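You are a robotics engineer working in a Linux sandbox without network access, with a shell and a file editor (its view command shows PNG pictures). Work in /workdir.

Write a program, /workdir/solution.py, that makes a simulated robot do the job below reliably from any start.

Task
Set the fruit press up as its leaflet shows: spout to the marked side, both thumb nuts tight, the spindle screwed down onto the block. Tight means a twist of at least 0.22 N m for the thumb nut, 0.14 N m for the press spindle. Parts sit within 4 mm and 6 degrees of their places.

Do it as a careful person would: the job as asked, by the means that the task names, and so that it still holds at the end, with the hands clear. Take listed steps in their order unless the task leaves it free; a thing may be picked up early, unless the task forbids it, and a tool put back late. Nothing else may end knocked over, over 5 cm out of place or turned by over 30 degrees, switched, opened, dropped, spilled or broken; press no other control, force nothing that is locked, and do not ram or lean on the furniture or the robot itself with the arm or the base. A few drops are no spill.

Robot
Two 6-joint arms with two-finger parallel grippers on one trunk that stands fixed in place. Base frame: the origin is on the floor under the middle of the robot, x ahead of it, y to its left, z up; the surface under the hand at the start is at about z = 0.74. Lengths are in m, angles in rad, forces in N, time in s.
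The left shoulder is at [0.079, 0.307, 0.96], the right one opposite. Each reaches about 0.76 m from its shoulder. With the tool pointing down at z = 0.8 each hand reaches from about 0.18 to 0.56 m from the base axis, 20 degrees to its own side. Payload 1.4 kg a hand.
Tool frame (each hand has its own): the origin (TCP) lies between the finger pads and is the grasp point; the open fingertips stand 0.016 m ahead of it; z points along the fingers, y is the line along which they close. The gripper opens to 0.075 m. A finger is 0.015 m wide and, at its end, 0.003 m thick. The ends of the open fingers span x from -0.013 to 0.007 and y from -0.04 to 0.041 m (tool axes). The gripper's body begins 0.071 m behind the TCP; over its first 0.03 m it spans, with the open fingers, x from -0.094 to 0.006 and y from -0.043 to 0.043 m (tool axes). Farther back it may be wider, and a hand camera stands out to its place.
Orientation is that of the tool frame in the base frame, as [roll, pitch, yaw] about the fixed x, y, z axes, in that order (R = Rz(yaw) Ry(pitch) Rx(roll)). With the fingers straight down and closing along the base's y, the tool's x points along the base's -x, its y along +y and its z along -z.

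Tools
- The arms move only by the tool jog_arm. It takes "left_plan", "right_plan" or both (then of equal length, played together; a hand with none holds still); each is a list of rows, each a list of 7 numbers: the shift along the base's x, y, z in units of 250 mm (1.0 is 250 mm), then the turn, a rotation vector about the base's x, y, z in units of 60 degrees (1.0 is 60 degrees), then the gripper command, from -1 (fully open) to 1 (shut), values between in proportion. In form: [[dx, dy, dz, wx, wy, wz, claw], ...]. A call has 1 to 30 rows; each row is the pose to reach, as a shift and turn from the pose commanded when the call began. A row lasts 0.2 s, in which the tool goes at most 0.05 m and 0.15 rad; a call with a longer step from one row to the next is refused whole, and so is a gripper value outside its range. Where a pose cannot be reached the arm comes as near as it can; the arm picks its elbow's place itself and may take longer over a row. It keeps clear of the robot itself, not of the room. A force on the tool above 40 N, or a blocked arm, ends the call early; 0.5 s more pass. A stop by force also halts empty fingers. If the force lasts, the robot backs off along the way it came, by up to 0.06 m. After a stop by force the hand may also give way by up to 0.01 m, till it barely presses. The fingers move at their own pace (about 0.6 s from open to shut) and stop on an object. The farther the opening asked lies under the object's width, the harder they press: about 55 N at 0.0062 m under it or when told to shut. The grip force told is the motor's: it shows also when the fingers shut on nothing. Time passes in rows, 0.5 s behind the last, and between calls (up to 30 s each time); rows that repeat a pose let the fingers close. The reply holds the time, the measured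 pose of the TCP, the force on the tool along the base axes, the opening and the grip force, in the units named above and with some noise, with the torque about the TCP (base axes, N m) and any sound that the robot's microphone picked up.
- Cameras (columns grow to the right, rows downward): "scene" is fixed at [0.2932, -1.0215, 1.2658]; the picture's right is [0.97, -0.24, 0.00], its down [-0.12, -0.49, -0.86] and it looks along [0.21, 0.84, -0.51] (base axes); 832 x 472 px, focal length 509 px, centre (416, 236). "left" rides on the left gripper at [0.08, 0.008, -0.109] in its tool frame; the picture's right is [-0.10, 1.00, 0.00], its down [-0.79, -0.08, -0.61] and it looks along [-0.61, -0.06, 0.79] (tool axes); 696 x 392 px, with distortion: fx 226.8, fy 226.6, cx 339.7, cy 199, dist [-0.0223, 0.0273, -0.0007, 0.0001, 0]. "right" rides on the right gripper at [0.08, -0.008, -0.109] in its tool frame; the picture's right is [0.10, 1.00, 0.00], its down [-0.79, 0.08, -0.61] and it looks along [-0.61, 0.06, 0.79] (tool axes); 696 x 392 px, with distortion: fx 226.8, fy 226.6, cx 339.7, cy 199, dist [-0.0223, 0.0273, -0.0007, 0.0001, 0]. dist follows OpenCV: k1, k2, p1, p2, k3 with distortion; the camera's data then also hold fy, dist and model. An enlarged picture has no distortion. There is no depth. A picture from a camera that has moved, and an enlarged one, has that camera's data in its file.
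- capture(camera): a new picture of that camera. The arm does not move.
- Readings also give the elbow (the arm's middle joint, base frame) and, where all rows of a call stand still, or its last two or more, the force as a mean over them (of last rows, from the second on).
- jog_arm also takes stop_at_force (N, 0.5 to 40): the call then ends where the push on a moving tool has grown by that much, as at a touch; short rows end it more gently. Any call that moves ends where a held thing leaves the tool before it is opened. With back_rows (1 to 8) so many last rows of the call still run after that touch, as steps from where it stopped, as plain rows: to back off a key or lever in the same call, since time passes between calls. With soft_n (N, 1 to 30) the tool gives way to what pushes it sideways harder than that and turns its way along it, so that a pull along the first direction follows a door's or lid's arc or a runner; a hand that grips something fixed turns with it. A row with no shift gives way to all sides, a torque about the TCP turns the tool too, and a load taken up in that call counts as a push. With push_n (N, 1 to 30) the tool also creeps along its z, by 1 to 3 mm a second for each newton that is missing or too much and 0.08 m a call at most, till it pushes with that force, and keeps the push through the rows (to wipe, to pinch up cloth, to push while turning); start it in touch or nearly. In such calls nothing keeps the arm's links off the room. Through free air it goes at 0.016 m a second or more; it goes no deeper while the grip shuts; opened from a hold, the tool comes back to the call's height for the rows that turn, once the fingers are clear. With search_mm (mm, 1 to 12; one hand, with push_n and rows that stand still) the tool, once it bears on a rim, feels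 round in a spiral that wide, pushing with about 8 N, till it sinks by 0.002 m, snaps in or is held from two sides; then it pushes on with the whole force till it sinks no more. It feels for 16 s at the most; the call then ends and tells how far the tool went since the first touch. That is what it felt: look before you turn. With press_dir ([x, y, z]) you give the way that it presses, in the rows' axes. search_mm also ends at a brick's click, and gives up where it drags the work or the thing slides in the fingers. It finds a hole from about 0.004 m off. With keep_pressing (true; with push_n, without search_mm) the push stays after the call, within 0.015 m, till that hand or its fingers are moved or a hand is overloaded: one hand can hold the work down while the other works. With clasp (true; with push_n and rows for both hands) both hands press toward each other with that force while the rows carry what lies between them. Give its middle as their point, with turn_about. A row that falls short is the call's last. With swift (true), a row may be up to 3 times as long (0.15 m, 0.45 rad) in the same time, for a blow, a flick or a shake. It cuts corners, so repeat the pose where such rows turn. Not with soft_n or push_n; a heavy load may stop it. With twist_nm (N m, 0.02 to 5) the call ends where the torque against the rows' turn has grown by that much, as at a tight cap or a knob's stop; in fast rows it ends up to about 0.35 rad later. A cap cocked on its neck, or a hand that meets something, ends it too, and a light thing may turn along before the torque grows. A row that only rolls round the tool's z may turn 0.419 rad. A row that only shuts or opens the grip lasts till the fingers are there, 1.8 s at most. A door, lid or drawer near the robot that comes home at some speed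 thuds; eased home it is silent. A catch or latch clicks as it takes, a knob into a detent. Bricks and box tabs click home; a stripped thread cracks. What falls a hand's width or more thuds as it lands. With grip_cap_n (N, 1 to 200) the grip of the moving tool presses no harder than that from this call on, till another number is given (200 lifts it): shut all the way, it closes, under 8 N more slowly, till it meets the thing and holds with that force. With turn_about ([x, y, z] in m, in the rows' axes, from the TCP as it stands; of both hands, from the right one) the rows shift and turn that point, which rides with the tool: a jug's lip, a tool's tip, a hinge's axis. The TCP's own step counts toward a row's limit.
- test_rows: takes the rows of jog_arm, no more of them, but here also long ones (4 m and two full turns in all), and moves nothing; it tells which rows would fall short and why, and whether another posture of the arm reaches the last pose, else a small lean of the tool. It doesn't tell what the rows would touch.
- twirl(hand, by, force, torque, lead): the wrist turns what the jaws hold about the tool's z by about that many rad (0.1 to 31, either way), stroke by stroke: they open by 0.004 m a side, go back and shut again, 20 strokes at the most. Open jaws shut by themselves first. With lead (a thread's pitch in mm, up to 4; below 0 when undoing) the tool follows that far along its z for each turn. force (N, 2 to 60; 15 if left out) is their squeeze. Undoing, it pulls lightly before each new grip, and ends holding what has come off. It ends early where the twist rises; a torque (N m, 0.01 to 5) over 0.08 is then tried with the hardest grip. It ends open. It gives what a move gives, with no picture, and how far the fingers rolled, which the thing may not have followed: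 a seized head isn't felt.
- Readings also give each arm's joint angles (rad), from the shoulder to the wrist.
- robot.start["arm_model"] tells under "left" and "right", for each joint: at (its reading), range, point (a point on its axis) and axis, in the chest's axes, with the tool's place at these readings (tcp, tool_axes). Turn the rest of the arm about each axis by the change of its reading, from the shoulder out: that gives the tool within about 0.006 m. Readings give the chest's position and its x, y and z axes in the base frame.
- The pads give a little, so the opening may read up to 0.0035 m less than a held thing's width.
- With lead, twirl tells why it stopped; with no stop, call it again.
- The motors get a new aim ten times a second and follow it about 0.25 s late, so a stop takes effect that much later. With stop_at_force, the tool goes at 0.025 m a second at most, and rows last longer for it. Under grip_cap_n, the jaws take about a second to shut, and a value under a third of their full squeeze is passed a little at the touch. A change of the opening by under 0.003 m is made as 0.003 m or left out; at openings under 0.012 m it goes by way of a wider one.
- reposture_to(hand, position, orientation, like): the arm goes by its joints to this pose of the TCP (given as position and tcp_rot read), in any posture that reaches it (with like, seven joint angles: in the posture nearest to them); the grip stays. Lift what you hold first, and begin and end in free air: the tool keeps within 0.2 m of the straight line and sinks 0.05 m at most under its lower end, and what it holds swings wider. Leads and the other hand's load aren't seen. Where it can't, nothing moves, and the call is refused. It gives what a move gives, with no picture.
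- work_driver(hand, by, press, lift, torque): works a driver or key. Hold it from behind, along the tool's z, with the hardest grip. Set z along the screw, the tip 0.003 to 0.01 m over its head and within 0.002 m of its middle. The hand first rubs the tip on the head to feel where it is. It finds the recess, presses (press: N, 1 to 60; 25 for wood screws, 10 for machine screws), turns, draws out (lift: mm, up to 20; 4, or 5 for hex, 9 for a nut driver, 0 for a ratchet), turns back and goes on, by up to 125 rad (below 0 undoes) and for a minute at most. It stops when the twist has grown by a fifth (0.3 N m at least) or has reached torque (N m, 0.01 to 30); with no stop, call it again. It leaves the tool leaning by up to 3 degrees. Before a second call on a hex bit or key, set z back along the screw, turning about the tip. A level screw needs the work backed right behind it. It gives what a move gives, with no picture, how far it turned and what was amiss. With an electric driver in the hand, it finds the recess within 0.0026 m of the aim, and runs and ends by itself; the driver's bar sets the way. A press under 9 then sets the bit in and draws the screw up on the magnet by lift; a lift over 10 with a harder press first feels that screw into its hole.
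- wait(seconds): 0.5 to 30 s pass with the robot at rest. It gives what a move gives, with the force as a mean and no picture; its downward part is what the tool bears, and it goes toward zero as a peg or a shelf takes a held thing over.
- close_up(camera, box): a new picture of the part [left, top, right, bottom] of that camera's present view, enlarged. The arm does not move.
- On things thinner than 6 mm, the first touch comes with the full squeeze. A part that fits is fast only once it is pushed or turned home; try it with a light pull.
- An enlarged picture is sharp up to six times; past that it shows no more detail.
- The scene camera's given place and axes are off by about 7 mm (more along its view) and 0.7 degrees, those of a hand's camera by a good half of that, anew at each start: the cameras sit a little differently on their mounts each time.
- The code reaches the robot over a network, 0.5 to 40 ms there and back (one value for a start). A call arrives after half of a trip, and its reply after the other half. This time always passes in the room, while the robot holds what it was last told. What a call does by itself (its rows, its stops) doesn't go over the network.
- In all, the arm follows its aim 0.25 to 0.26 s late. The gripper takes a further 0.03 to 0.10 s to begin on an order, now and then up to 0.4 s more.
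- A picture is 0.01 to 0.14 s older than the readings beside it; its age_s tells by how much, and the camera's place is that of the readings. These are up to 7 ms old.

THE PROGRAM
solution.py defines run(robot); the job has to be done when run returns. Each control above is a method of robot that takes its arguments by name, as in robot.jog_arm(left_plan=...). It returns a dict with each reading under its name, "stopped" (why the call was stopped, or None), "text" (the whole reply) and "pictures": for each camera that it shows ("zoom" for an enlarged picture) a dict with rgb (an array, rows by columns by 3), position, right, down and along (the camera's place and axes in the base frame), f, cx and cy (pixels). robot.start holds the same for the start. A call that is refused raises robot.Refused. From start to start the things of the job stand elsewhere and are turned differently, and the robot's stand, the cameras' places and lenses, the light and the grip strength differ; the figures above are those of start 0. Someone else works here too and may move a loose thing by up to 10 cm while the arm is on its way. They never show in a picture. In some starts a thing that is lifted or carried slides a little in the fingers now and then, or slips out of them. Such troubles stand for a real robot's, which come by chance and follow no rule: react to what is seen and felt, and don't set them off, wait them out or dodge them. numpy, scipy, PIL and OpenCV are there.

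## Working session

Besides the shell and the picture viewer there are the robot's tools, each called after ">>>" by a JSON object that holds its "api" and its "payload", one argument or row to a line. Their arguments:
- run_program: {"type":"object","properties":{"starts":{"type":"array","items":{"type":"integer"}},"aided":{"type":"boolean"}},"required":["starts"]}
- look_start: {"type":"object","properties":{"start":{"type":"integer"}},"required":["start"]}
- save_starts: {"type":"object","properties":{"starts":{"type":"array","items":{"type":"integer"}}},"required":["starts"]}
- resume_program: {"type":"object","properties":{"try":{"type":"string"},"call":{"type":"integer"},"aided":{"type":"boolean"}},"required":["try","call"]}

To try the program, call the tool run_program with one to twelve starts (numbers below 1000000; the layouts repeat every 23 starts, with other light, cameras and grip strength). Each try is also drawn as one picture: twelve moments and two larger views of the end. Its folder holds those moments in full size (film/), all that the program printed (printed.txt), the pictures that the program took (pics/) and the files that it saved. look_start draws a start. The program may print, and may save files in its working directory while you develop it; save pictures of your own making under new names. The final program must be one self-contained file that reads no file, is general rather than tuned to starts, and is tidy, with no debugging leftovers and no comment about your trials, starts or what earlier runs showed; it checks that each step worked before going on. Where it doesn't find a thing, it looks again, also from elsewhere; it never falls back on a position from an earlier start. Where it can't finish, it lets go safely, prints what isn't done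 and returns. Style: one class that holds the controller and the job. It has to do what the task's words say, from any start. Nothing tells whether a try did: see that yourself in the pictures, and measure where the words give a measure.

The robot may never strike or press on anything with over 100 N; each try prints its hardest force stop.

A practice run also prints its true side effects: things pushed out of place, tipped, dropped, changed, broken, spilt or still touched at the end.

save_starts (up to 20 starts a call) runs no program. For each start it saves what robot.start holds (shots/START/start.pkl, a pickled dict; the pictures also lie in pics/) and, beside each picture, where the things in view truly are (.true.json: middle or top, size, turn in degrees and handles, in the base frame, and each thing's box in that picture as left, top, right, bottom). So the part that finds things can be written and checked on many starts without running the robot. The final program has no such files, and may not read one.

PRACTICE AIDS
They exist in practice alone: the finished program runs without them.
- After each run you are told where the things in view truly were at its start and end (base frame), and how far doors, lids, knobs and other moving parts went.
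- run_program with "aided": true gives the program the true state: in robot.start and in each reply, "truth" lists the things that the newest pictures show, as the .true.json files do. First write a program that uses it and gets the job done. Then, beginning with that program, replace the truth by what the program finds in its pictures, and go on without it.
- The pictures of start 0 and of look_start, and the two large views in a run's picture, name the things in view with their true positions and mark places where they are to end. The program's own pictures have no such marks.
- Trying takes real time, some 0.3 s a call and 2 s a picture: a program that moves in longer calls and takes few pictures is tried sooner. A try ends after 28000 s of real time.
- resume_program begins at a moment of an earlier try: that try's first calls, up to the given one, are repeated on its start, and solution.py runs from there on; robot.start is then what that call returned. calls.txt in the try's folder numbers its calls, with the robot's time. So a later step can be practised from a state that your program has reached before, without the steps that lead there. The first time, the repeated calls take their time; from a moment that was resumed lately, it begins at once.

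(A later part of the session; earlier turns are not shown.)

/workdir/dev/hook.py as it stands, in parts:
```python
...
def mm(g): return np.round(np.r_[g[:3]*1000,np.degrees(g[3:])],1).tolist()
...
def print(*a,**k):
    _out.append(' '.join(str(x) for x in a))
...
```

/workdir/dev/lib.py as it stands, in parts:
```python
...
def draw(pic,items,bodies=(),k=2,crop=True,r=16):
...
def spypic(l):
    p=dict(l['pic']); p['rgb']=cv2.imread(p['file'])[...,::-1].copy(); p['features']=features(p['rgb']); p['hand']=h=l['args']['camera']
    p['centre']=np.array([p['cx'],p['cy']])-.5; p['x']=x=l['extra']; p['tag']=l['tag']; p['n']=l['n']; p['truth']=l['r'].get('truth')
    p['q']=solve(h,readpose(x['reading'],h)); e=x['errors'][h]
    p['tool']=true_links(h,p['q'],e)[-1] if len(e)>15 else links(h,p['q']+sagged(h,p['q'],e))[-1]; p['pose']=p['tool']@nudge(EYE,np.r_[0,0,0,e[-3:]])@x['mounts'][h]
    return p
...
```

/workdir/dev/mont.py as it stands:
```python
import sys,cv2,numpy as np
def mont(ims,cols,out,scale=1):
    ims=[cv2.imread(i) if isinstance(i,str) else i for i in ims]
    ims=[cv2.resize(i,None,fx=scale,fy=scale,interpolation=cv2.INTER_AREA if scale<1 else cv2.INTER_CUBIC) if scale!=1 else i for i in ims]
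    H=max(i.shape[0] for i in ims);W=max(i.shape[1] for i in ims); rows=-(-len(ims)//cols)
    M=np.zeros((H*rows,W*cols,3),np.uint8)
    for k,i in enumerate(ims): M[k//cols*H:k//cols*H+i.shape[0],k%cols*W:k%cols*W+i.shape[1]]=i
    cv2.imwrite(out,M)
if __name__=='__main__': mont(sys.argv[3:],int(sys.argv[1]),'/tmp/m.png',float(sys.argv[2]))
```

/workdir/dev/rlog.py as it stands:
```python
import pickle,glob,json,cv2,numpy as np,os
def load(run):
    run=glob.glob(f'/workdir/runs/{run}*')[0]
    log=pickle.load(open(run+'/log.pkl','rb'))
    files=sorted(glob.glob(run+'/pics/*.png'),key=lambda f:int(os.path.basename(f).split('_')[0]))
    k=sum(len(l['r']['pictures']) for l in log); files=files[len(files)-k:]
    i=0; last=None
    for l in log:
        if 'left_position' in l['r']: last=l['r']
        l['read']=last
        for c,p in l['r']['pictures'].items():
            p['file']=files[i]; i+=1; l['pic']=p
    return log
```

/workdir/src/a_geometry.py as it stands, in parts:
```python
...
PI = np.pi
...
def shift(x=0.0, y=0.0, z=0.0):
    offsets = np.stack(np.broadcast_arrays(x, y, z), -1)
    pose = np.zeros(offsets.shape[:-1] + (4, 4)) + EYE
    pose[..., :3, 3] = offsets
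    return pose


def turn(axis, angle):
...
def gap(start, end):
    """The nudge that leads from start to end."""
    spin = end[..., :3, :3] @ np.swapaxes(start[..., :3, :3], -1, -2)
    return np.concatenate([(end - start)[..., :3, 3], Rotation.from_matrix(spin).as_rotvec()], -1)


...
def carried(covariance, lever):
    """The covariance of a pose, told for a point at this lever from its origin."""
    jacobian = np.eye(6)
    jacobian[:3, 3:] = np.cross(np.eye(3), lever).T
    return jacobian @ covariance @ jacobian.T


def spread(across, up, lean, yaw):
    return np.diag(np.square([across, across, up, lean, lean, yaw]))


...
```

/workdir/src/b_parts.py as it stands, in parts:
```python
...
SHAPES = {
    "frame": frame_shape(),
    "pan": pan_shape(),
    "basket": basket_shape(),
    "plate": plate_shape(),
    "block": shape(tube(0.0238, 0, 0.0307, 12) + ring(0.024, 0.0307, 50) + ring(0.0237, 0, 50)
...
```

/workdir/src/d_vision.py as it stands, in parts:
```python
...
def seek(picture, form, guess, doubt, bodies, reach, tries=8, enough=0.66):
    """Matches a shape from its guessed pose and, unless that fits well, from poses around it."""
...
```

View /workdir/runs/015_start6/film.png

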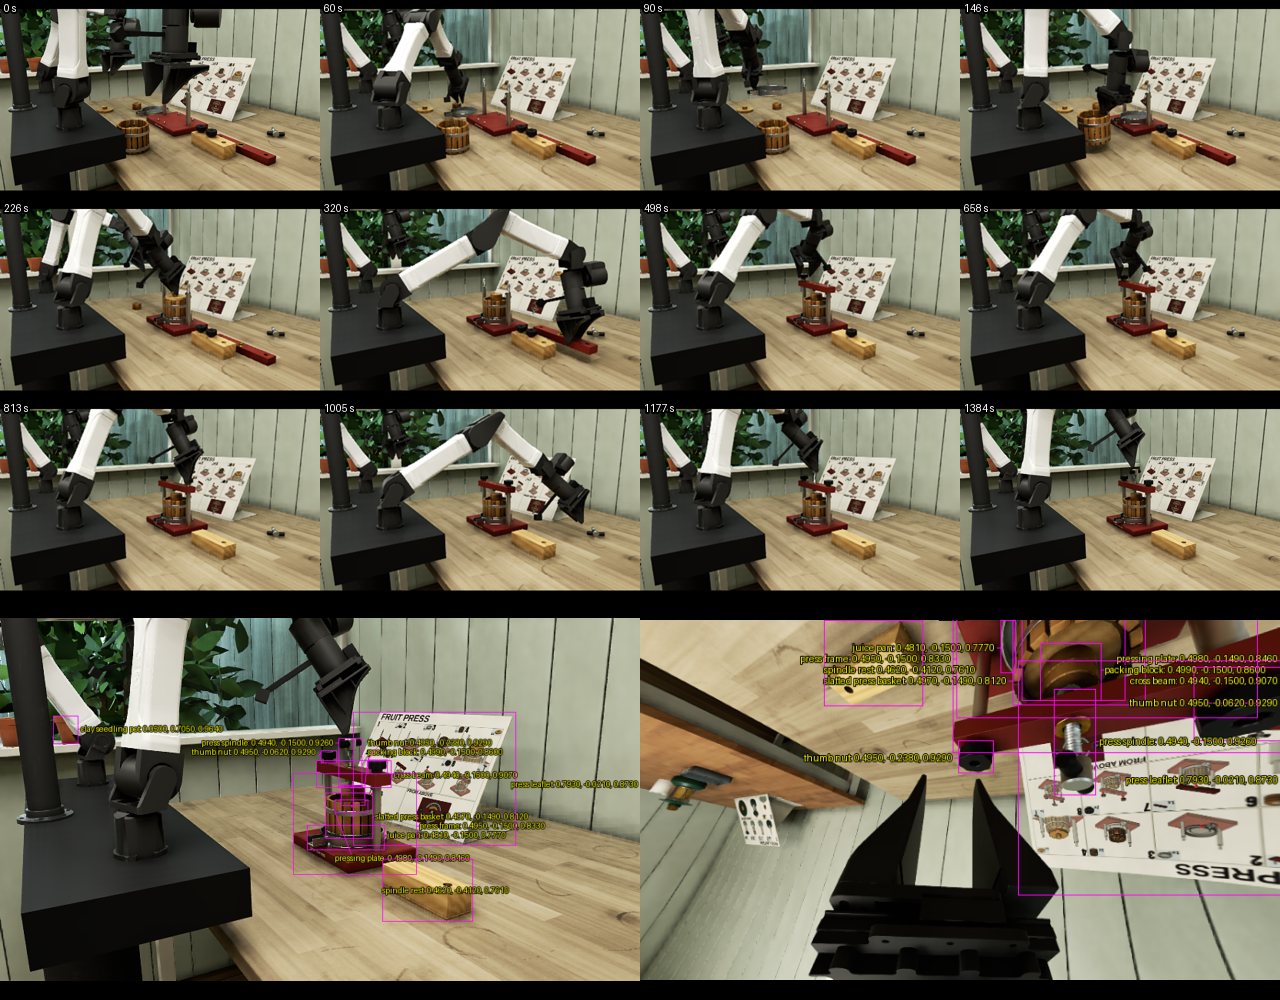

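```bash
cd /workdir/dev; export OMP_NUM_THREADS=1; cat e4.py | cut -c1-200; cat > t15.py <<'E'
from lib import *
L=load('007_start3'); ims=[l['pic']['file'] for l in L if l['tag']=='survey' and 'pic' in l]
mont(ims,3,'/tmp/a.png',.75)
L=load('015_start9'); ims=[l['pic']['file'] for l in L if 'pic' in l and l['name']=='close_up'][2:]
mont(ims,4,'/tmp/b.png',.45)
mont([f'../shots/{s}/pics/000_scene.png' if os.path.exists(f'../shots/{s}/pics/000_scene.png') else glob.glob(f'../shots/{s}/pics/*scene.png')[0] for s in range(20)],4,'/tmp/c.png',.45)
E
python t15.py; head -5 ../runs/015_start9/dev.txt
```

```text
def seed(p,spy):
    p.places=true_places(spy.truth); F=p.places['frame']
    p.places['leaflet']=F@shift(0.05,0.21,0)
    spy.extra=lambda: dict(places={k:v.copy() for k,v in p.places.items()},errors={h:p.errors[h].copy() for h in SIDE},mounts=dict(p.mounts),reading={k:v for k,v in p.reading.items() if k not in('pict
def run(robot):
    spy=Spy(robot); p=Press(spy); seed(p,spy); true=dict(p.places); t0=time.time()
    try:
        for h in SIDE: print('park',p.park(h))
        for h,s in SIDE.items():
            spy.tag='fingers'; m0=p.mounts[h].copy()
            for b,q in ((.7,(-.5,1.7,1.5)),(0,(-.5,1.7,1.5)),(-.7,(-.5,1.7,1.5)),(0,(0.,1.35,1.5))):
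                spy.tag='move'; ok=p.travel(h,np.array([b*s,*q,0,0]))
                spy.tag='survey'; p.picture(h)
                for box in ([0,0,348,196],[348,0,696,196]): spy.tag='tile'; spy.close_up(camera=h,box=box)
                spy.tag='fingers'; p.mounts[h]=m0.copy(); sc=p.find_fingers(h); print(h,ok,'fingers',round(sc,2),mm(gap(m0,p.mounts[h]))[:3])
            eyes=[]
            for k in range(8):
                spy.tag='move'; ok=p.view(h,'frame',p.places['frame'],eyes,margin=.05); eyes.append((p.tool(h)@p.mount(h))[:3,3])
                spy.tag='frame'; T0=p.tool(h)
                sc=p.sight(h,spread(.01,.01,.05,.05) if k==0 else spread(.005,.005,.02,.02),.06 if k==0 else .025)
                print(h,k,ok,round(sc,2),eyes[-1],'shift',mm(gap(T0,p.tool(h))),'frame',mm(gap(true['frame'],p.places['frame'])))
                if k>0:
                  cam=dict(pose=p.tool(h)@p.mount(h),f=226.8,centre=np.array([339.7,199]),rgb=np.zeros((392,696,1)))
                  for n,P in true.items():
                    if n in('frame','leaflet'): continue
                    if len(outline(cam,SHAPES[n],P,p.screens(h,n))[0])>.8*max(30,len(outline(cam,SHAPES[n],P,[])[0])):
                        spy.tag=n; p.picture(h,apply(P,SHAPES[n]['middle'])[0],SHAPES[n]['radius']+.012)
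            for n in (('pan','plate','block') if h=='left' else ('basket','beam','nut 1','spindle')):
                spy.tag='move'; p.view(h,n,true[n],margin=.035); cam=dict(pose=p.tool(h)@p.mount(h),f=226.8,centre=np.array([339.7,199]),rgb=np.zeros((392,696,1)))
                for m,P in true.items():
                    if m!='leaflet' and len(outline(cam,SHAPES[m],P,p.screens(h,m))[0])>.7*max(30,len(outline(cam,SHAPES[m],P,[])[0])):
                        spy.tag=m; p.picture(h,apply(P,SHAPES[m]['middle'])[0],SHAPES[m]['radius']+.012)
            print(p.errors[h]); spy.tag='move'; p.park(h)
        print('real',time.time()-t0,'sim',spy.t,'calls',spy.n,sum(l['real'] for l in spy.log))
    finally: spy.save(); flush()
fingers 0.731564479998771
fingers 0.7188970057433627
Traceback (most recent call last):
  File "solution.py", line 1437, in run
    p.seeded()
```

View /tmp/a.png

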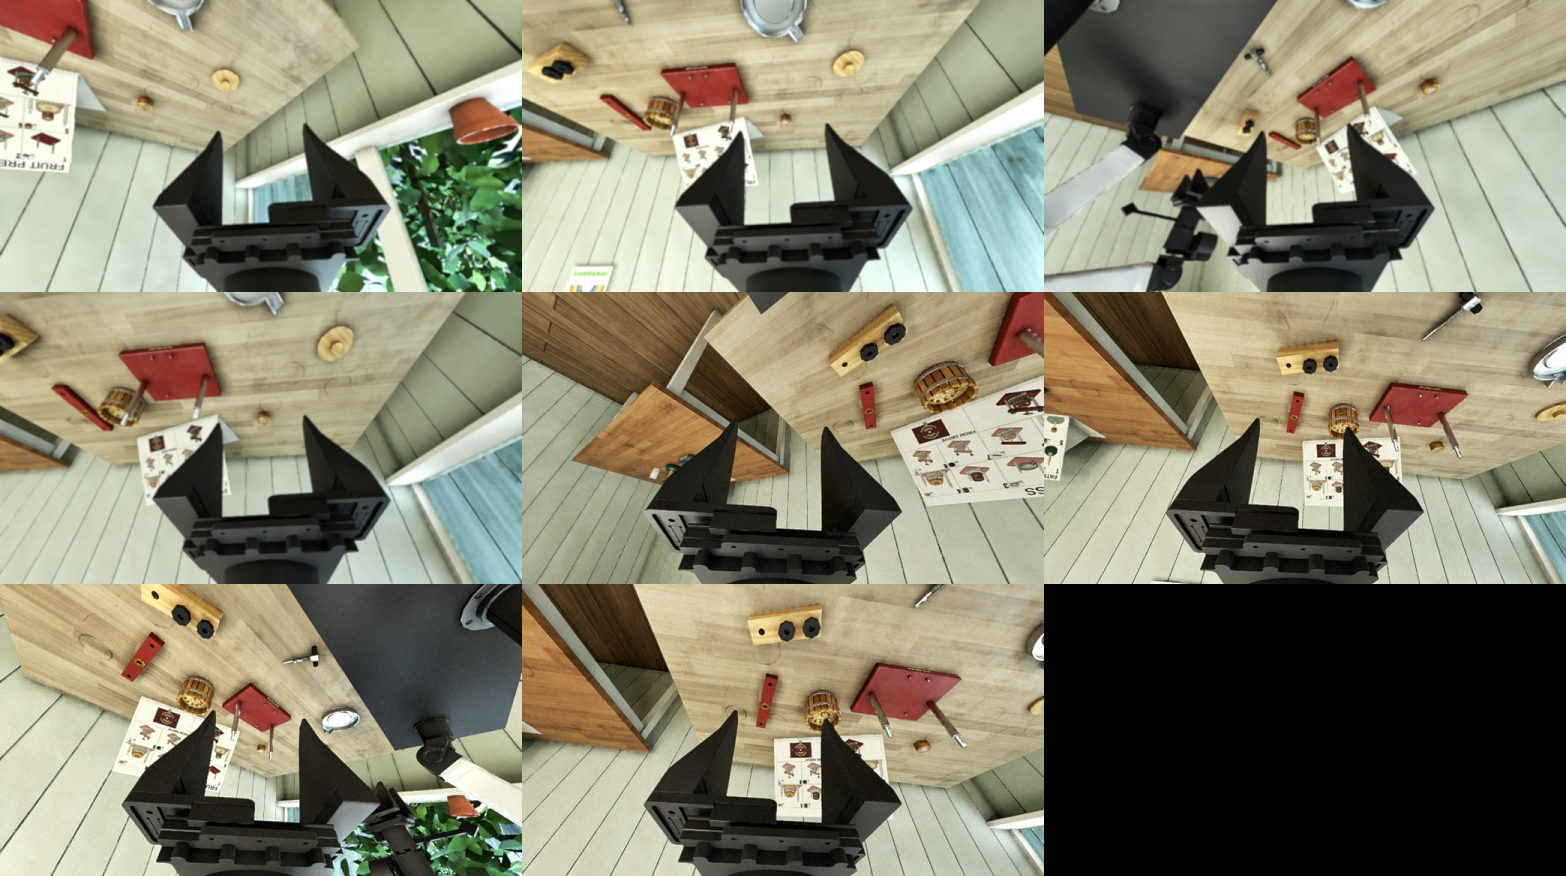

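View /tmp/b.png

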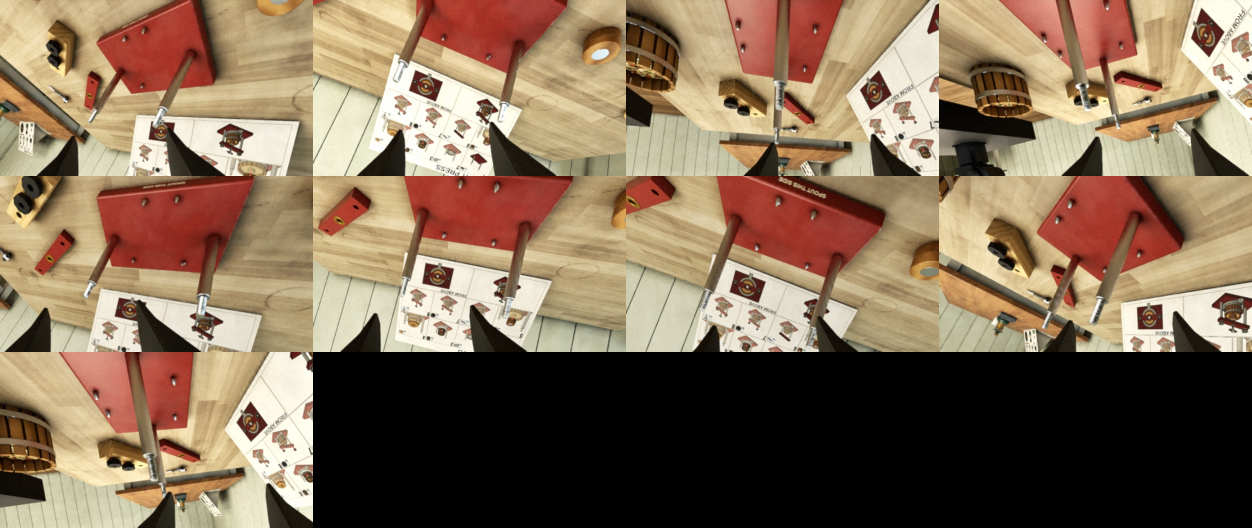

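View /tmp/c.png

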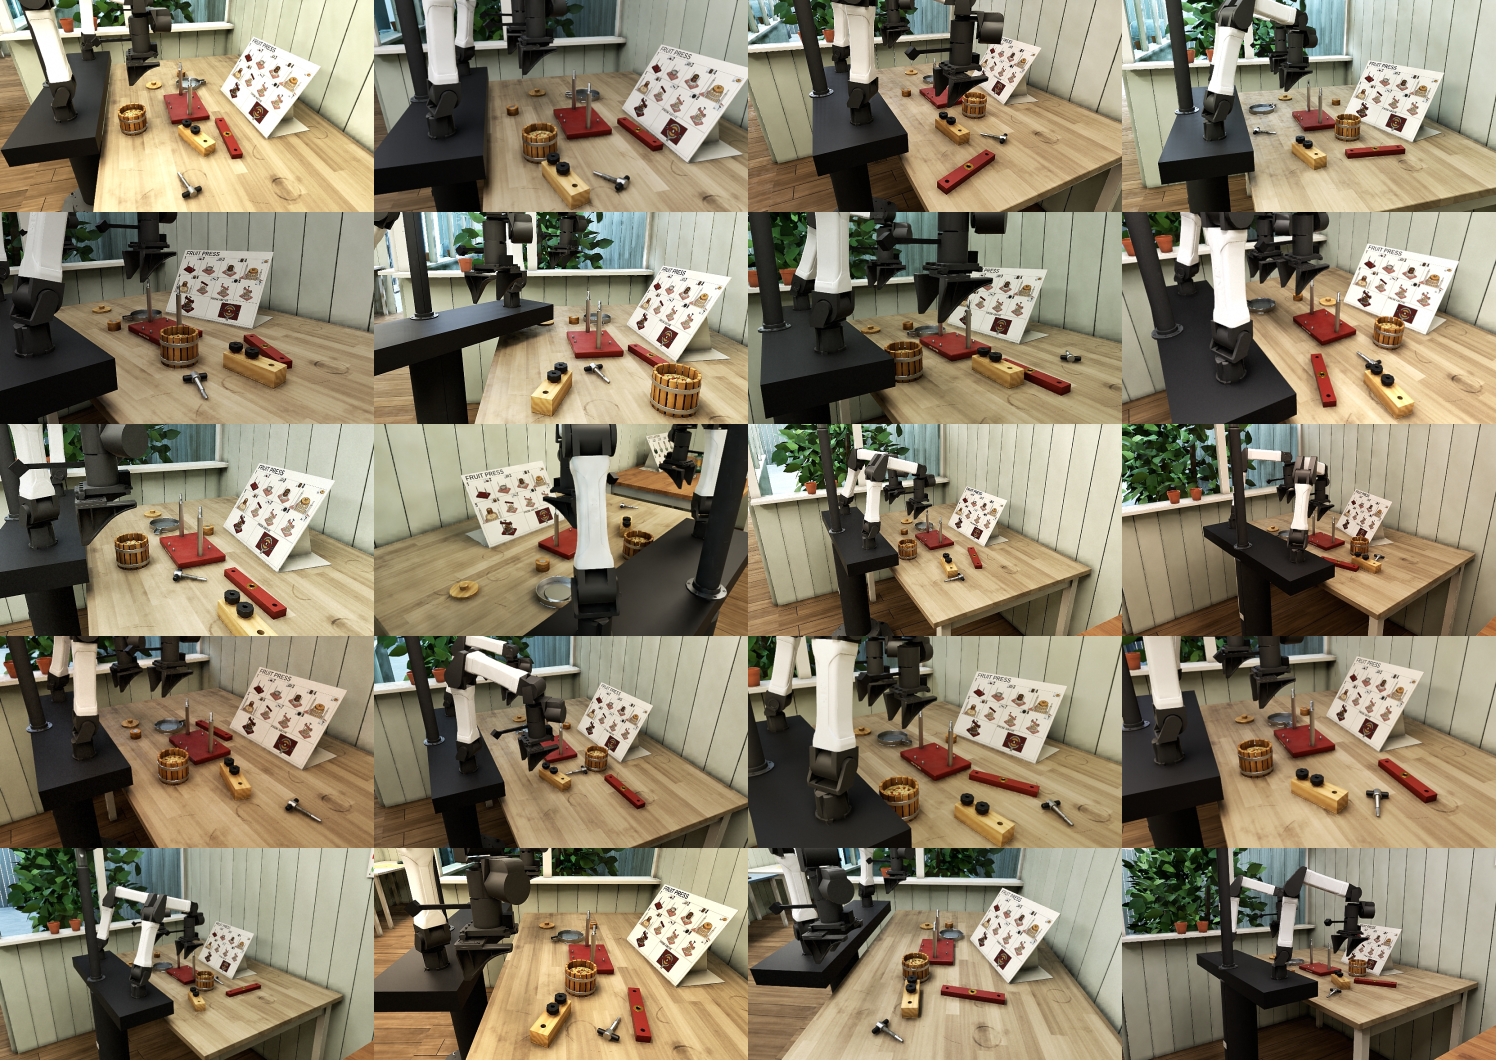

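```bash
cd /workdir/dev; export OMP_NUM_THREADS=1; cat > t15.py <<'E'
from lib import *
L=load('015_start9'); F=shift(.495,-.15,.74)@turn('z',-PI/2); ims=[]
for l in [l for l in L if 'pic' in l and l['name']=='close_up'][2:]:
    p=spypic(l); lever=F[:3,3]-p['pose'][:3,3]
    M,_,sc=seek(p,SHAPES['frame'],F,carried(spread(.012,.012,.1,.08),lever),[],.1,40,.7)
    print(p['hand'],round(sc,2),mm(gap(p['pose'],F@inv(M)@p['pose'])),p['x']['errors'][p['hand']][:6],p['q'],p['f'])
    ims.append(draw(p,[(SHAPES['frame'],p['x']['places']['frame']),(SHAPES['frame'],M)],k=1,crop=False,r=24))
mont(ims,3,'/tmp/b.png',.6)
E
python t15.py
```

```text
left 0.72 [1.5, 8.1, -0.9, 3.1, 9.7, 4.0] [0. 0. 0. 0. 0. 0.] [-0.5773  0.2006  1.5694  0.5993  0.45   -0.2213] 394.3
left 0.75 [20.8, 10.4, -4.7, 1.4, 3.4, 3.3] [ 0.0001  0.0035  0.0061  0.028  -0.0045 -0.012 ] [-1.0867  0.7632  0.6633  1.0947 -0.556  -1.2618] 375.6
left 0.71 [-2.6, -6.4, 2.6, 3.0, 7.4, 3.2] [ 0.0001  0.0035  0.0061  0.028  -0.0045 -0.012 ] [-0.421   0.6648  0.9398  0.8624  0.5873  0.708 ] 412.8
left 0.72 [-9.1, 2.2, -5.8, 2.7, 7.8, 2.8] [ 0.0001  0.0035  0.0061  0.028  -0.0045 -0.012 ] [-0.3472  0.8236  0.732   0.9321  0.8287  1.1724] 396.4
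left 0.79 [13.5, 7.3, -0.8, 2.5, 5.4, 3.7] [ 0.0001  0.0035  0.0061  0.028  -0.0045 -0.012 ] [-0.9238  0.696   0.7696  0.9263  0.0087 -0.7407] 383.3
left 0.75 [18.4, 12.0, -6.1, 1.4, 3.7, 2.7] [ 0.0001  0.0035  0.0061  0.028  -0.0045 -0.012 ] [-1.2044  0.494   1.3035  0.555  -0.6073 -0.9802] 398.2
left 0.76 [18.6, 11.5, -5.6, 1.3, 3.5, 2.5] [ 0.0001  0.0035  0.0061  0.028  -0.0045 -0.012 ] [-1.202   0.4322  1.5095  0.4913 -0.6817 -1.2285] 432.8
left 0.67 [3.7, 1.7, 8.6, 2.3, 7.9, 3.2] [ 0.0001  0.0035  0.0061  0.028  -0.0045 -0.012 ] [-0.4472  0.4612  1.4685  0.5125  0.5052  0.1187] 432.4
left 0.73 [-2.1, -3.0, -3.2, 1.9, 7.8, 2.8] [ 0.0001  0.0035  0.0061  0.028  -0.0045 -0.012 ] [-0.3644  0.508   1.3668  0.4191  0.6459  0.8197] 406.0
```

View /tmp/b.png

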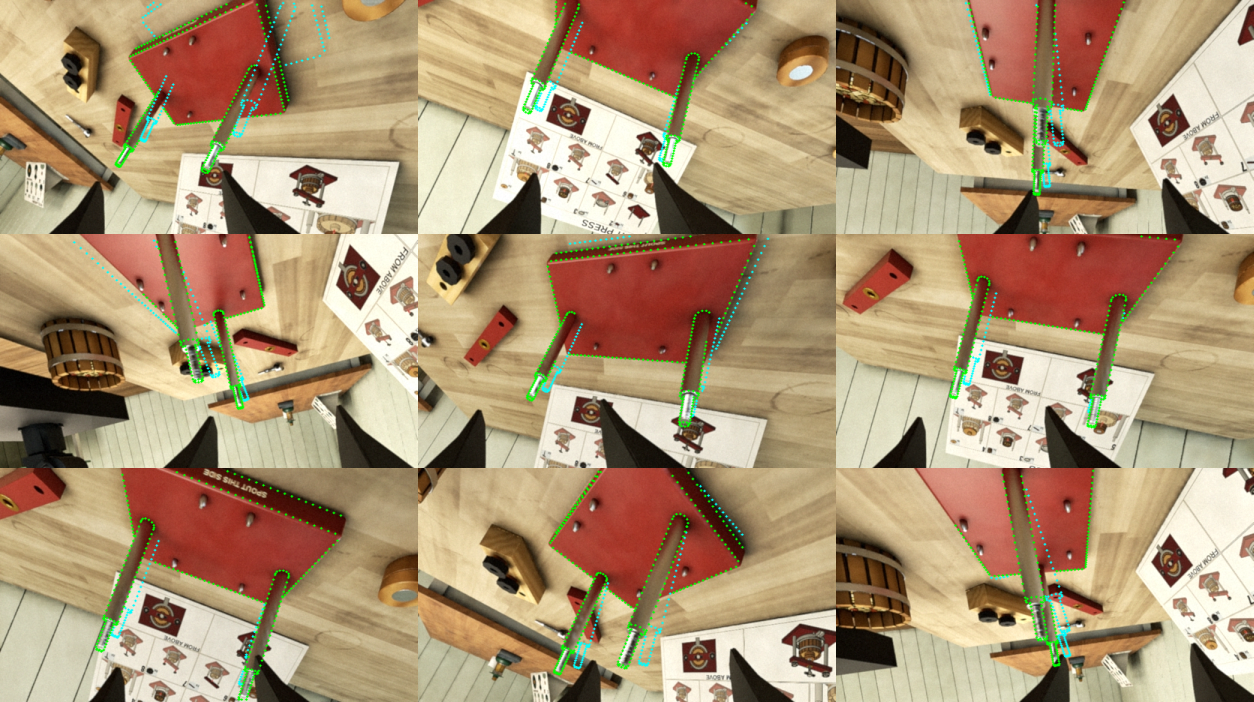

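```bash
cd /workdir; ls; wc -l src/* dev/*.py; cat dev/build.sh; cat src/a_geometry.py src/b_parts.py
```

```text
dev
pics
runs
shots
solution.py
src
start0
   217 src/a_geometry.py
    73 src/b_parts.py
   139 src/c_arm.py
   128 src/d_vision.py
    77 src/e_grips.py
   187 src/f_hands.py
   156 src/g_sight.py
   243 src/i_move.py
    93 src/k_screw.py
    18 dev/am.py
    17 dev/am2.py
    26 dev/am3.py
    19 dev/am4.py
    40 dev/devp.py
    20 dev/e1.py
    22 dev/e2.py
    19 dev/e3.py
    35 dev/e4.py
    10 dev/e5.py
    31 dev/e6.py
    39 dev/e7.py
    24 dev/e8.py
    24 dev/gb.py
    38 dev/gb2.py
    41 dev/hook.py
    17 dev/kin.py
    68 dev/lib.py
     9 dev/mont.py
    13 dev/rlog.py
    35 dev/shapes0.py
    57 dev/shapes1.py
    14 dev/t1.py
    12 dev/t10.py
    29 dev/t11.py
    17 dev/t12.py
    13 dev/t13.py
    11 dev/t14.py
     8 dev/t15.py
    12 dev/t2.py
    13 dev/t3.py
    19 dev/t4.py
    22 dev/t5.py
    12 dev/t6.py
    18 dev/t7.py
    28 dev/t8.py
     8 dev/t9.py
    11 dev/tfind.py
   130 dev/vis.py
    76 dev/xlib.py
  2388 total
#!/bin/bash
# build.sh [experiment]
cd /workdir; python - "$@" <<'P'
import glob,sys,os
out=''
for f in sorted(glob.glob('src/*.py')):
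    s=open(f).read().rstrip('\n')+'\n'
    if len(sys.argv)>1 and f.endswith('z_run.py'): continue
    out+=('' if not out else '\n' if s.startswith('    ') else '\n\n')+s
if len(sys.argv)>1:
    out+=open('dev/hook.py').read()
    out+='SNAP=%r\n'%(open(os.environ['SNAP'],'rb').read() if os.environ.get('SNAP') else None)
    for a in sys.argv[1:]: out+=open(f'dev/{a}.py').read()
open('solution.py','w').write(out); compile(out,'s','exec'); print(out.count('\n'),'lines')
P
"""Sets the fruit press up: pan, basket, plate, block, beam, thumb nuts, spindle.

The hand cameras find each part by matching its outline. The press frame serves as the
reference that corrects the arms' readings. One hand works while the other one watches.
Poses are 4 x 4 matrices in the base frame; a part's origin is the middle of its foot.
"""
import cv2
import numpy as np
from numpy.linalg import inv, norm
from scipy.optimize import least_squares
from scipy.sparse import csr_matrix
from scipy.sparse.csgraph import dijkstra
from scipy.spatial import ConvexHull
from scipy.spatial.transform import Rotation

PI = np.pi
EYE = np.eye(4)
TABLE_Z = 0.74
SIDE = {"left": 1, "right": -1}
OTHER = {"left": "right", "right": "left"}


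# Poses. All of these also take stacks of poses.

def shift(x=0.0, y=0.0, z=0.0):
    offsets = np.stack(np.broadcast_arrays(x, y, z), -1)
    pose = np.zeros(offsets.shape[:-1] + (4, 4)) + EYE
    pose[..., :3, 3] = offsets
    return pose


def turn(axis, angle):
    i, j = {"x": (1, 2), "y": (2, 0), "z": (0, 1)}[axis]
    pose = np.zeros(np.shape(angle) + (4, 4)) + EYE
    pose[..., i, i] = pose[..., j, j] = np.cos(angle)
    pose[..., j, i] = np.sin(angle)
    pose[..., i, j] = -np.sin(angle)
    return pose


def rigid(rotation, position):
    pose = shift(*np.moveaxis(np.asarray(position, float), -1, 0))
    pose[..., :3, :3] = rotation
    return pose


def apply(pose, points):
    return np.atleast_2d(points) @ np.swapaxes(pose[..., :3, :3], -1, -2) + pose[..., None, :3, 3]


def nudge(pose, delta):
    """The pose shifted by delta[:3] and turned about its own origin by delta[3:]."""
    spin = Rotation.from_rotvec(delta[..., 3:]).as_matrix()
    return rigid(spin @ pose[..., :3, :3], pose[..., :3, 3] + delta[..., :3])


def gap(start, end):
    """The nudge that leads from start to end."""
    spin = end[..., :3, :3] @ np.swapaxes(start[..., :3, :3], -1, -2)
    return np.concatenate([(end - start)[..., :3, 3], Rotation.from_matrix(spin).as_rotvec()], -1)


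def blend(start, end, count):
    return nudge(start, np.linspace(0, 1, count)[:, None] * gap(start, end))


def yaw_of(pose):
    return np.arctan2(pose[1, 0], pose[0, 0])


def heading_of(tool):
    """The bearing toward which a tool with level jaws faces."""
    return np.arctan2(tool[1, 1], tool[0, 1]) - PI / 2


def lean_of(pose):
    return np.arccos(np.clip(pose[2, 2], -1, 1))


def wrap(angle, period=2 * PI):
    return (angle + period / 2) % period - period / 2


def unit(vectors):
    return vectors / (norm(vectors, axis=-1, keepdims=True) + 1e-12)


def carried(covariance, lever):
    """The covariance of a pose, told for a point at this lever from its origin."""
    jacobian = np.eye(6)
    jacobian[:3, 3:] = np.cross(np.eye(3), lever).T
    return jacobian @ covariance @ jacobian.T


def spread(across, up, lean, yaw):
    return np.diag(np.square([across, across, up, lean, lean, yaw]))


# Shapes: edges that a camera can match, and solids that block a hand or a view.

def ring(radius, z, count, place=EYE, arc=(0, 2 * PI), lobes=0.0):
    angles = arc[0] + (arc[1] - arc[0]) * (np.arange(count)[:, None] + [0.5, 0.501]) / count
    radii = radius + lobes * np.cos(8 * angles)
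    pairs = apply(place, np.stack([radii * np.cos(angles), radii * np.sin(angles), 0 * angles + z], -1))
    return [("edge", pairs[:, 0], unit(pairs[:, 1] - pairs[:, 0]))]


def line(start, end, count, place=EYE):
    start, end = apply(place, [start, end])
    points = start + (np.arange(count)[:, None] + 0.5) / count * (end - start)
    return [("edge", points, np.tile(unit(end - start), (count, 1)))]


def tube(radius, low, high, count=0, place=EYE, bore=-1.0):
    """A cylinder along z, with count points on each of its two outlines."""
    return [("tube", inv(place), radius, low, high, bore, count)]


def hull(corners):
    corners = np.array(corners, float)
    mesh = ConvexHull(corners)
    return [("hull", np.unique(mesh.equations.round(7), axis=0), corners[mesh.simplices])]


def box(low, high, counts=None):
    spans = np.array([low, high], float).T
    corners = [(x, y, z) for x in spans[0] for y in spans[1] for z in spans[2]]
    parts = hull(corners)
    for axis, count in enumerate(counts or ()):
        for corner in corners:
            if count and corner[axis] == low[axis]:
                inset = np.eye(3)[axis] * 0.003
                parts += line(corner + inset, np.where(inset > 0, high, corner) - inset, count)
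    return parts


def skin(solid):
    """Balls (x, y, z, radius) that stand for a solid when it is checked for clearance."""
    if solid[0] == "hull":
        weights = np.array([(a, b, 24 - a - b) for a in range(25) for b in range(25 - a)]) / 24
        points = (weights @ solid[2]).reshape(-1, 3)
        points = points[np.unique((points / 0.014).round(), axis=0, return_index=True)[1]]
        sides = np.linspace(solid[2], np.roll(solid[2], 1, axis=1), 4).reshape(-1, 3)
        points = np.unique(np.vstack([sides, points]).round(5), axis=0)
        return np.c_[points, np.zeros(len(points))]
    _, local, radius, low, high, _, _ = solid
    if high - low > 2.2 * radius:
        heights = np.linspace(low + radius, high - radius, int((high - low) / radius) + 1)
        return np.c_[apply(inv(local), np.outer(heights, [0, 0, 1])), 0 * heights + radius]
    heights = np.linspace(low, high, int((high - low) / 0.03) + 2)
    points = np.vstack([ring(radius, z, int(radius * 450) + 4, inv(local))[0][1] for z in heights])
    return np.c_[points, np.zeros(len(points))]


def shape(parts, pad=0.0):
    edges = [part for part in parts if part[0] == "edge"] or [("edge", np.zeros((0, 3)), np.zeros((0, 3)))]
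    solids = [part for part in parts if part[0] != "edge"]
    points = np.vstack([edge[1] for edge in edges])
    balls = np.vstack([skin(solid) for solid in solids]) + [0, 0, 0, pad] if solids else np.c_[points, 0 * points[:, 0]]
    middle = (balls[:, :3].min(0) + balls[:, :3].max(0)) / 2
    return dict(points=points, tangents=np.vstack([edge[2] for edge in edges]), solids=solids, balls=balls,
                middle=middle, radius=(norm(balls[:, :3] - middle, axis=1) + balls[:, 3]).max())


def distance(form, points):
    """How far points (in the shape's axes) are from the shape; below zero inside it."""
    result = np.full(len(points), np.inf)
    for solid in form["solids"]:
        if solid[0] == "hull":
            away = (points @ solid[1][:, :3].T + solid[1][:, 3]).max(1)
        else:
            _, local, radius, low, high, bore, _ = solid
            x, y, z = apply(local, points).T
            sides = np.array([np.maximum(np.hypot(x, y) - radius, bore - np.hypot(x, y)),
                              np.maximum(low - z, z - high)])
            away = np.hypot(*np.maximum(sides, 0)) + np.minimum(sides.max(0), 0)
        result = np.minimum(result, away)
    return result


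def hidden(form, eye, points, pad):
    """Which points (in the shape's axes) the shape, grown by pad, hides from the eye."""
    result = np.zeros(len(points), bool)
    for solid in form["solids"]:
        if solid[0] == "hull":
            outside = points @ solid[1][:, :3].T + solid[1][:, 3] - pad
            rate = (eye - points) @ solid[1][:, :3].T + 1e-12
            enter = np.where(rate < 0, -outside / rate, 0).max(1)
            leave = np.where(rate > 0, -outside / rate, 1).min(1)
            result |= np.maximum(enter, 0) < np.minimum(leave, 1)
        else:
            _, local, radius, low, high, bore, _ = solid
            start = apply(local, points)
            ray = apply(local, eye) - start + 1e-12
            ends = np.clip((np.array([[low - pad], [high + pad]]) - start[:, 2]) / ray[:, 2], 0, 1)
            enter, leave = ends.min(0), ends.max(0)
            nearest = -(start[:, :2] * ray[:, :2]).sum(1) / (ray[:, :2] ** 2).sum(1)
            steps = np.array([np.clip(nearest, enter, leave), enter, leave])
            off_axis = norm(start[:, :2] + steps[..., None] * ray[:, :2], axis=2)
            result |= (enter < leave) & (off_axis[0] < radius + pad) & (off_axis[1:].max(0) > bore - pad)
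    return result


def contours(form, eye):
    """Points and tangents of the shape's edges, with the outlines of its cylinders for this eye."""
    points, tangents = [form["points"]], [form["tangents"]]
    for solid in form["solids"]:
        if solid[0] == "tube" and solid[6]:
            _, local, radius, low, high, _, count = solid
            x, y, _ = apply(local, eye)[0]
            angles = np.arctan2(y, x) + np.repeat([-1, 1], count) * np.arccos(radius / max(np.hypot(x, y), radius))
            heights = np.tile(low + (high - low) * (np.arange(count) + 0.5) / count, 2)
            points.append(apply(inv(local), np.c_[radius * np.cos(angles), radius * np.sin(angles), heights]))
            tangents.append(np.tile(local[2, :3], (2 * count, 1)))
    return np.vstack(points), np.vstack(tangents)


# The parts of the press. The frame's x runs through its posts; the spout's side is -y.

POST_X, POST_TOP, STUD_TOP, BASE_TOP = 0.088, 0.155, 0.192, 0.025
BEAM_TOP, BAR_Z = 0.021, 0.0852
PINS = turn("z", np.radians([45, 135, -70, -110])) @ shift(x=0.072)
ACROSS = turn("y", PI / 2)


def frame_shape():
    parts = box((-0.111, -0.079, 0.0044), (0.111, 0.079, 0.024), (30, 24, 0))
    for post in shift(x=np.array([-POST_X, POST_X])):
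        parts += (tube(0.0082, BASE_TOP, POST_TOP, 20, post) + ring(0.0082, 0.026, 12, post)
                  + ring(0.0082, POST_TOP, 12, post) + tube(0.0046, POST_TOP, STUD_TOP - 0.001, 10, post)
                  + ring(0.004, STUD_TOP - 0.0005, 8, post))
    for pin in PINS:
        parts += tube(0.0035, BASE_TOP, BASE_TOP + 0.012, 0, pin)
    return shape(parts)


def pan_shape():
    arc = (0.22 - PI / 2, 1.5 * PI - 0.22)
    parts = (tube(0.066, 0.002, 0.0213, 4, bore=0.063) + tube(0.064, 0, 0.004) + tube(0.04, 0, 0.009)
             + ring(0.066, 0.0213, 70, arc=arc) + ring(0.063, 0.0213, 70, arc=arc) + ring(0.066, 0.0023, 50, arc=arc)
             + ring(0.0427, 0.0044, 30) + ring(0.04, 0.009, 44) + box((-0.013, -0.0974, 0.006), (0.013, -0.065, 0.008)))
    for side in (-1, 1):
        inner, outer = 0.0099 * side, 0.0131 * side
        parts += (box((min(inner, outer), -0.0974, 0.006), (max(inner, outer), -0.065, 0.0193))
                  + line((outer, -0.0974, 0.006), (outer, -0.0974, 0.0193), 6))
        for x, z in ((inner, 0.0193), (outer, 0.0193), (outer, 0.006)):
            parts += line((x, -0.068, z), (x, -0.0964, z), 12)
    return shape(parts)


def basket_shape():
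    parts = (tube(0.051, 0, 0.084, bore=0.0442) + tube(0.0442, 0, 0.062)
             + ring(0.051, 0.084, 72) + ring(0.0442, 0.084, 72))
    for low, high in ((0.0092, 0.0202), (0.0573, 0.0666)):
        parts += tube(0.0522, low, high, 4, bore=0.051) + ring(0.0522, low, 50) + ring(0.0522, high, 50)
    return shape(parts)


def plate_shape():
    return shape(tube(0.0421, 0.001, 0.0103, 3) + tube(0.0407, 0, 0.012) + ring(0.0421, 0.0103, 70)
                 + ring(0.0407, 0.012, 50) + ring(0.0416, 0.0003, 50) + tube(0.0128, 0.012, 0.0258, 6)
                 + tube(0.011, 0.012, 0.028) + ring(0.0128, 0.0126, 24) + ring(0.0128, 0.0258, 24) + ring(0.011, 0.028, 24))


def spindle_shape():
    bar = shift(z=BAR_Z) @ ACROSS
    return shape(tube(0.0044, 0.001, 0.03, 12) + ring(0.0036, 0, 12) + tube(0.0059, 0.03, 0.0747, 20)
                 + ring(0.0059, 0.03, 10) + tube(0.011, 0.0747, 0.094, 8) + ring(0.011, 0.0747, 24)
                 + ring(0.011, 0.094, 24) + tube(0.0066, -0.0281, 0.0281, 30, bar)
                 + ring(0.0066, -0.0281, 16, bar) + ring(0.0066, 0.0281, 16, bar))


SHAPES = {
    "frame": frame_shape(),
    "pan": pan_shape(),
    "basket": basket_shape(),
    "plate": plate_shape(),
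    "block": shape(tube(0.0238, 0, 0.0307, 12) + ring(0.024, 0.0307, 50) + ring(0.0237, 0, 50)
                   + ring(0.0238, 0.0158, 30) + ring(0.011, 0.0319, 40)),
    "beam": shape(box((-0.1078, -0.0178, 0), (0.1078, 0.0178, BEAM_TOP), (36, 10, 5))
                  + ring(0.0051, BEAM_TOP, 20, shift(x=-POST_X)) + ring(0.0051, BEAM_TOP, 20, shift(x=POST_X))
                  + ring(0.0142, 0.022, 30) + ring(0.0054, 0.022, 20)),
    "nut": shape(tube(0.0163, 0.008, 0.0212) + tube(0.0109, 0, 0.008, 3) + ring(0.0109, 0, 30)
                 + ring(0.0052, 0.0212, 16) + ring(0.0169, 0.0212, 72, lobes=0.00066) + ring(0.0169, 0.008, 56, lobes=0.00066)),
    "spindle": spindle_shape(),
    "rest": shape(box((-0.075, -0.025, 0), (0.075, 0.025, 0.0414), (40, 14, 12))
                  + ring(0.0062, 0.0414, 20, shift(x=0.05))),
    "leaflet": shape(hull([(x, y, z) for x in (-0.215, 0.215) for y, z in ((0, 0), (0.14, 0.265), (0.25, 0))])),
}
SHAPES["nut 1"] = SHAPES["nut 2"] = SHAPES["nut"]
```

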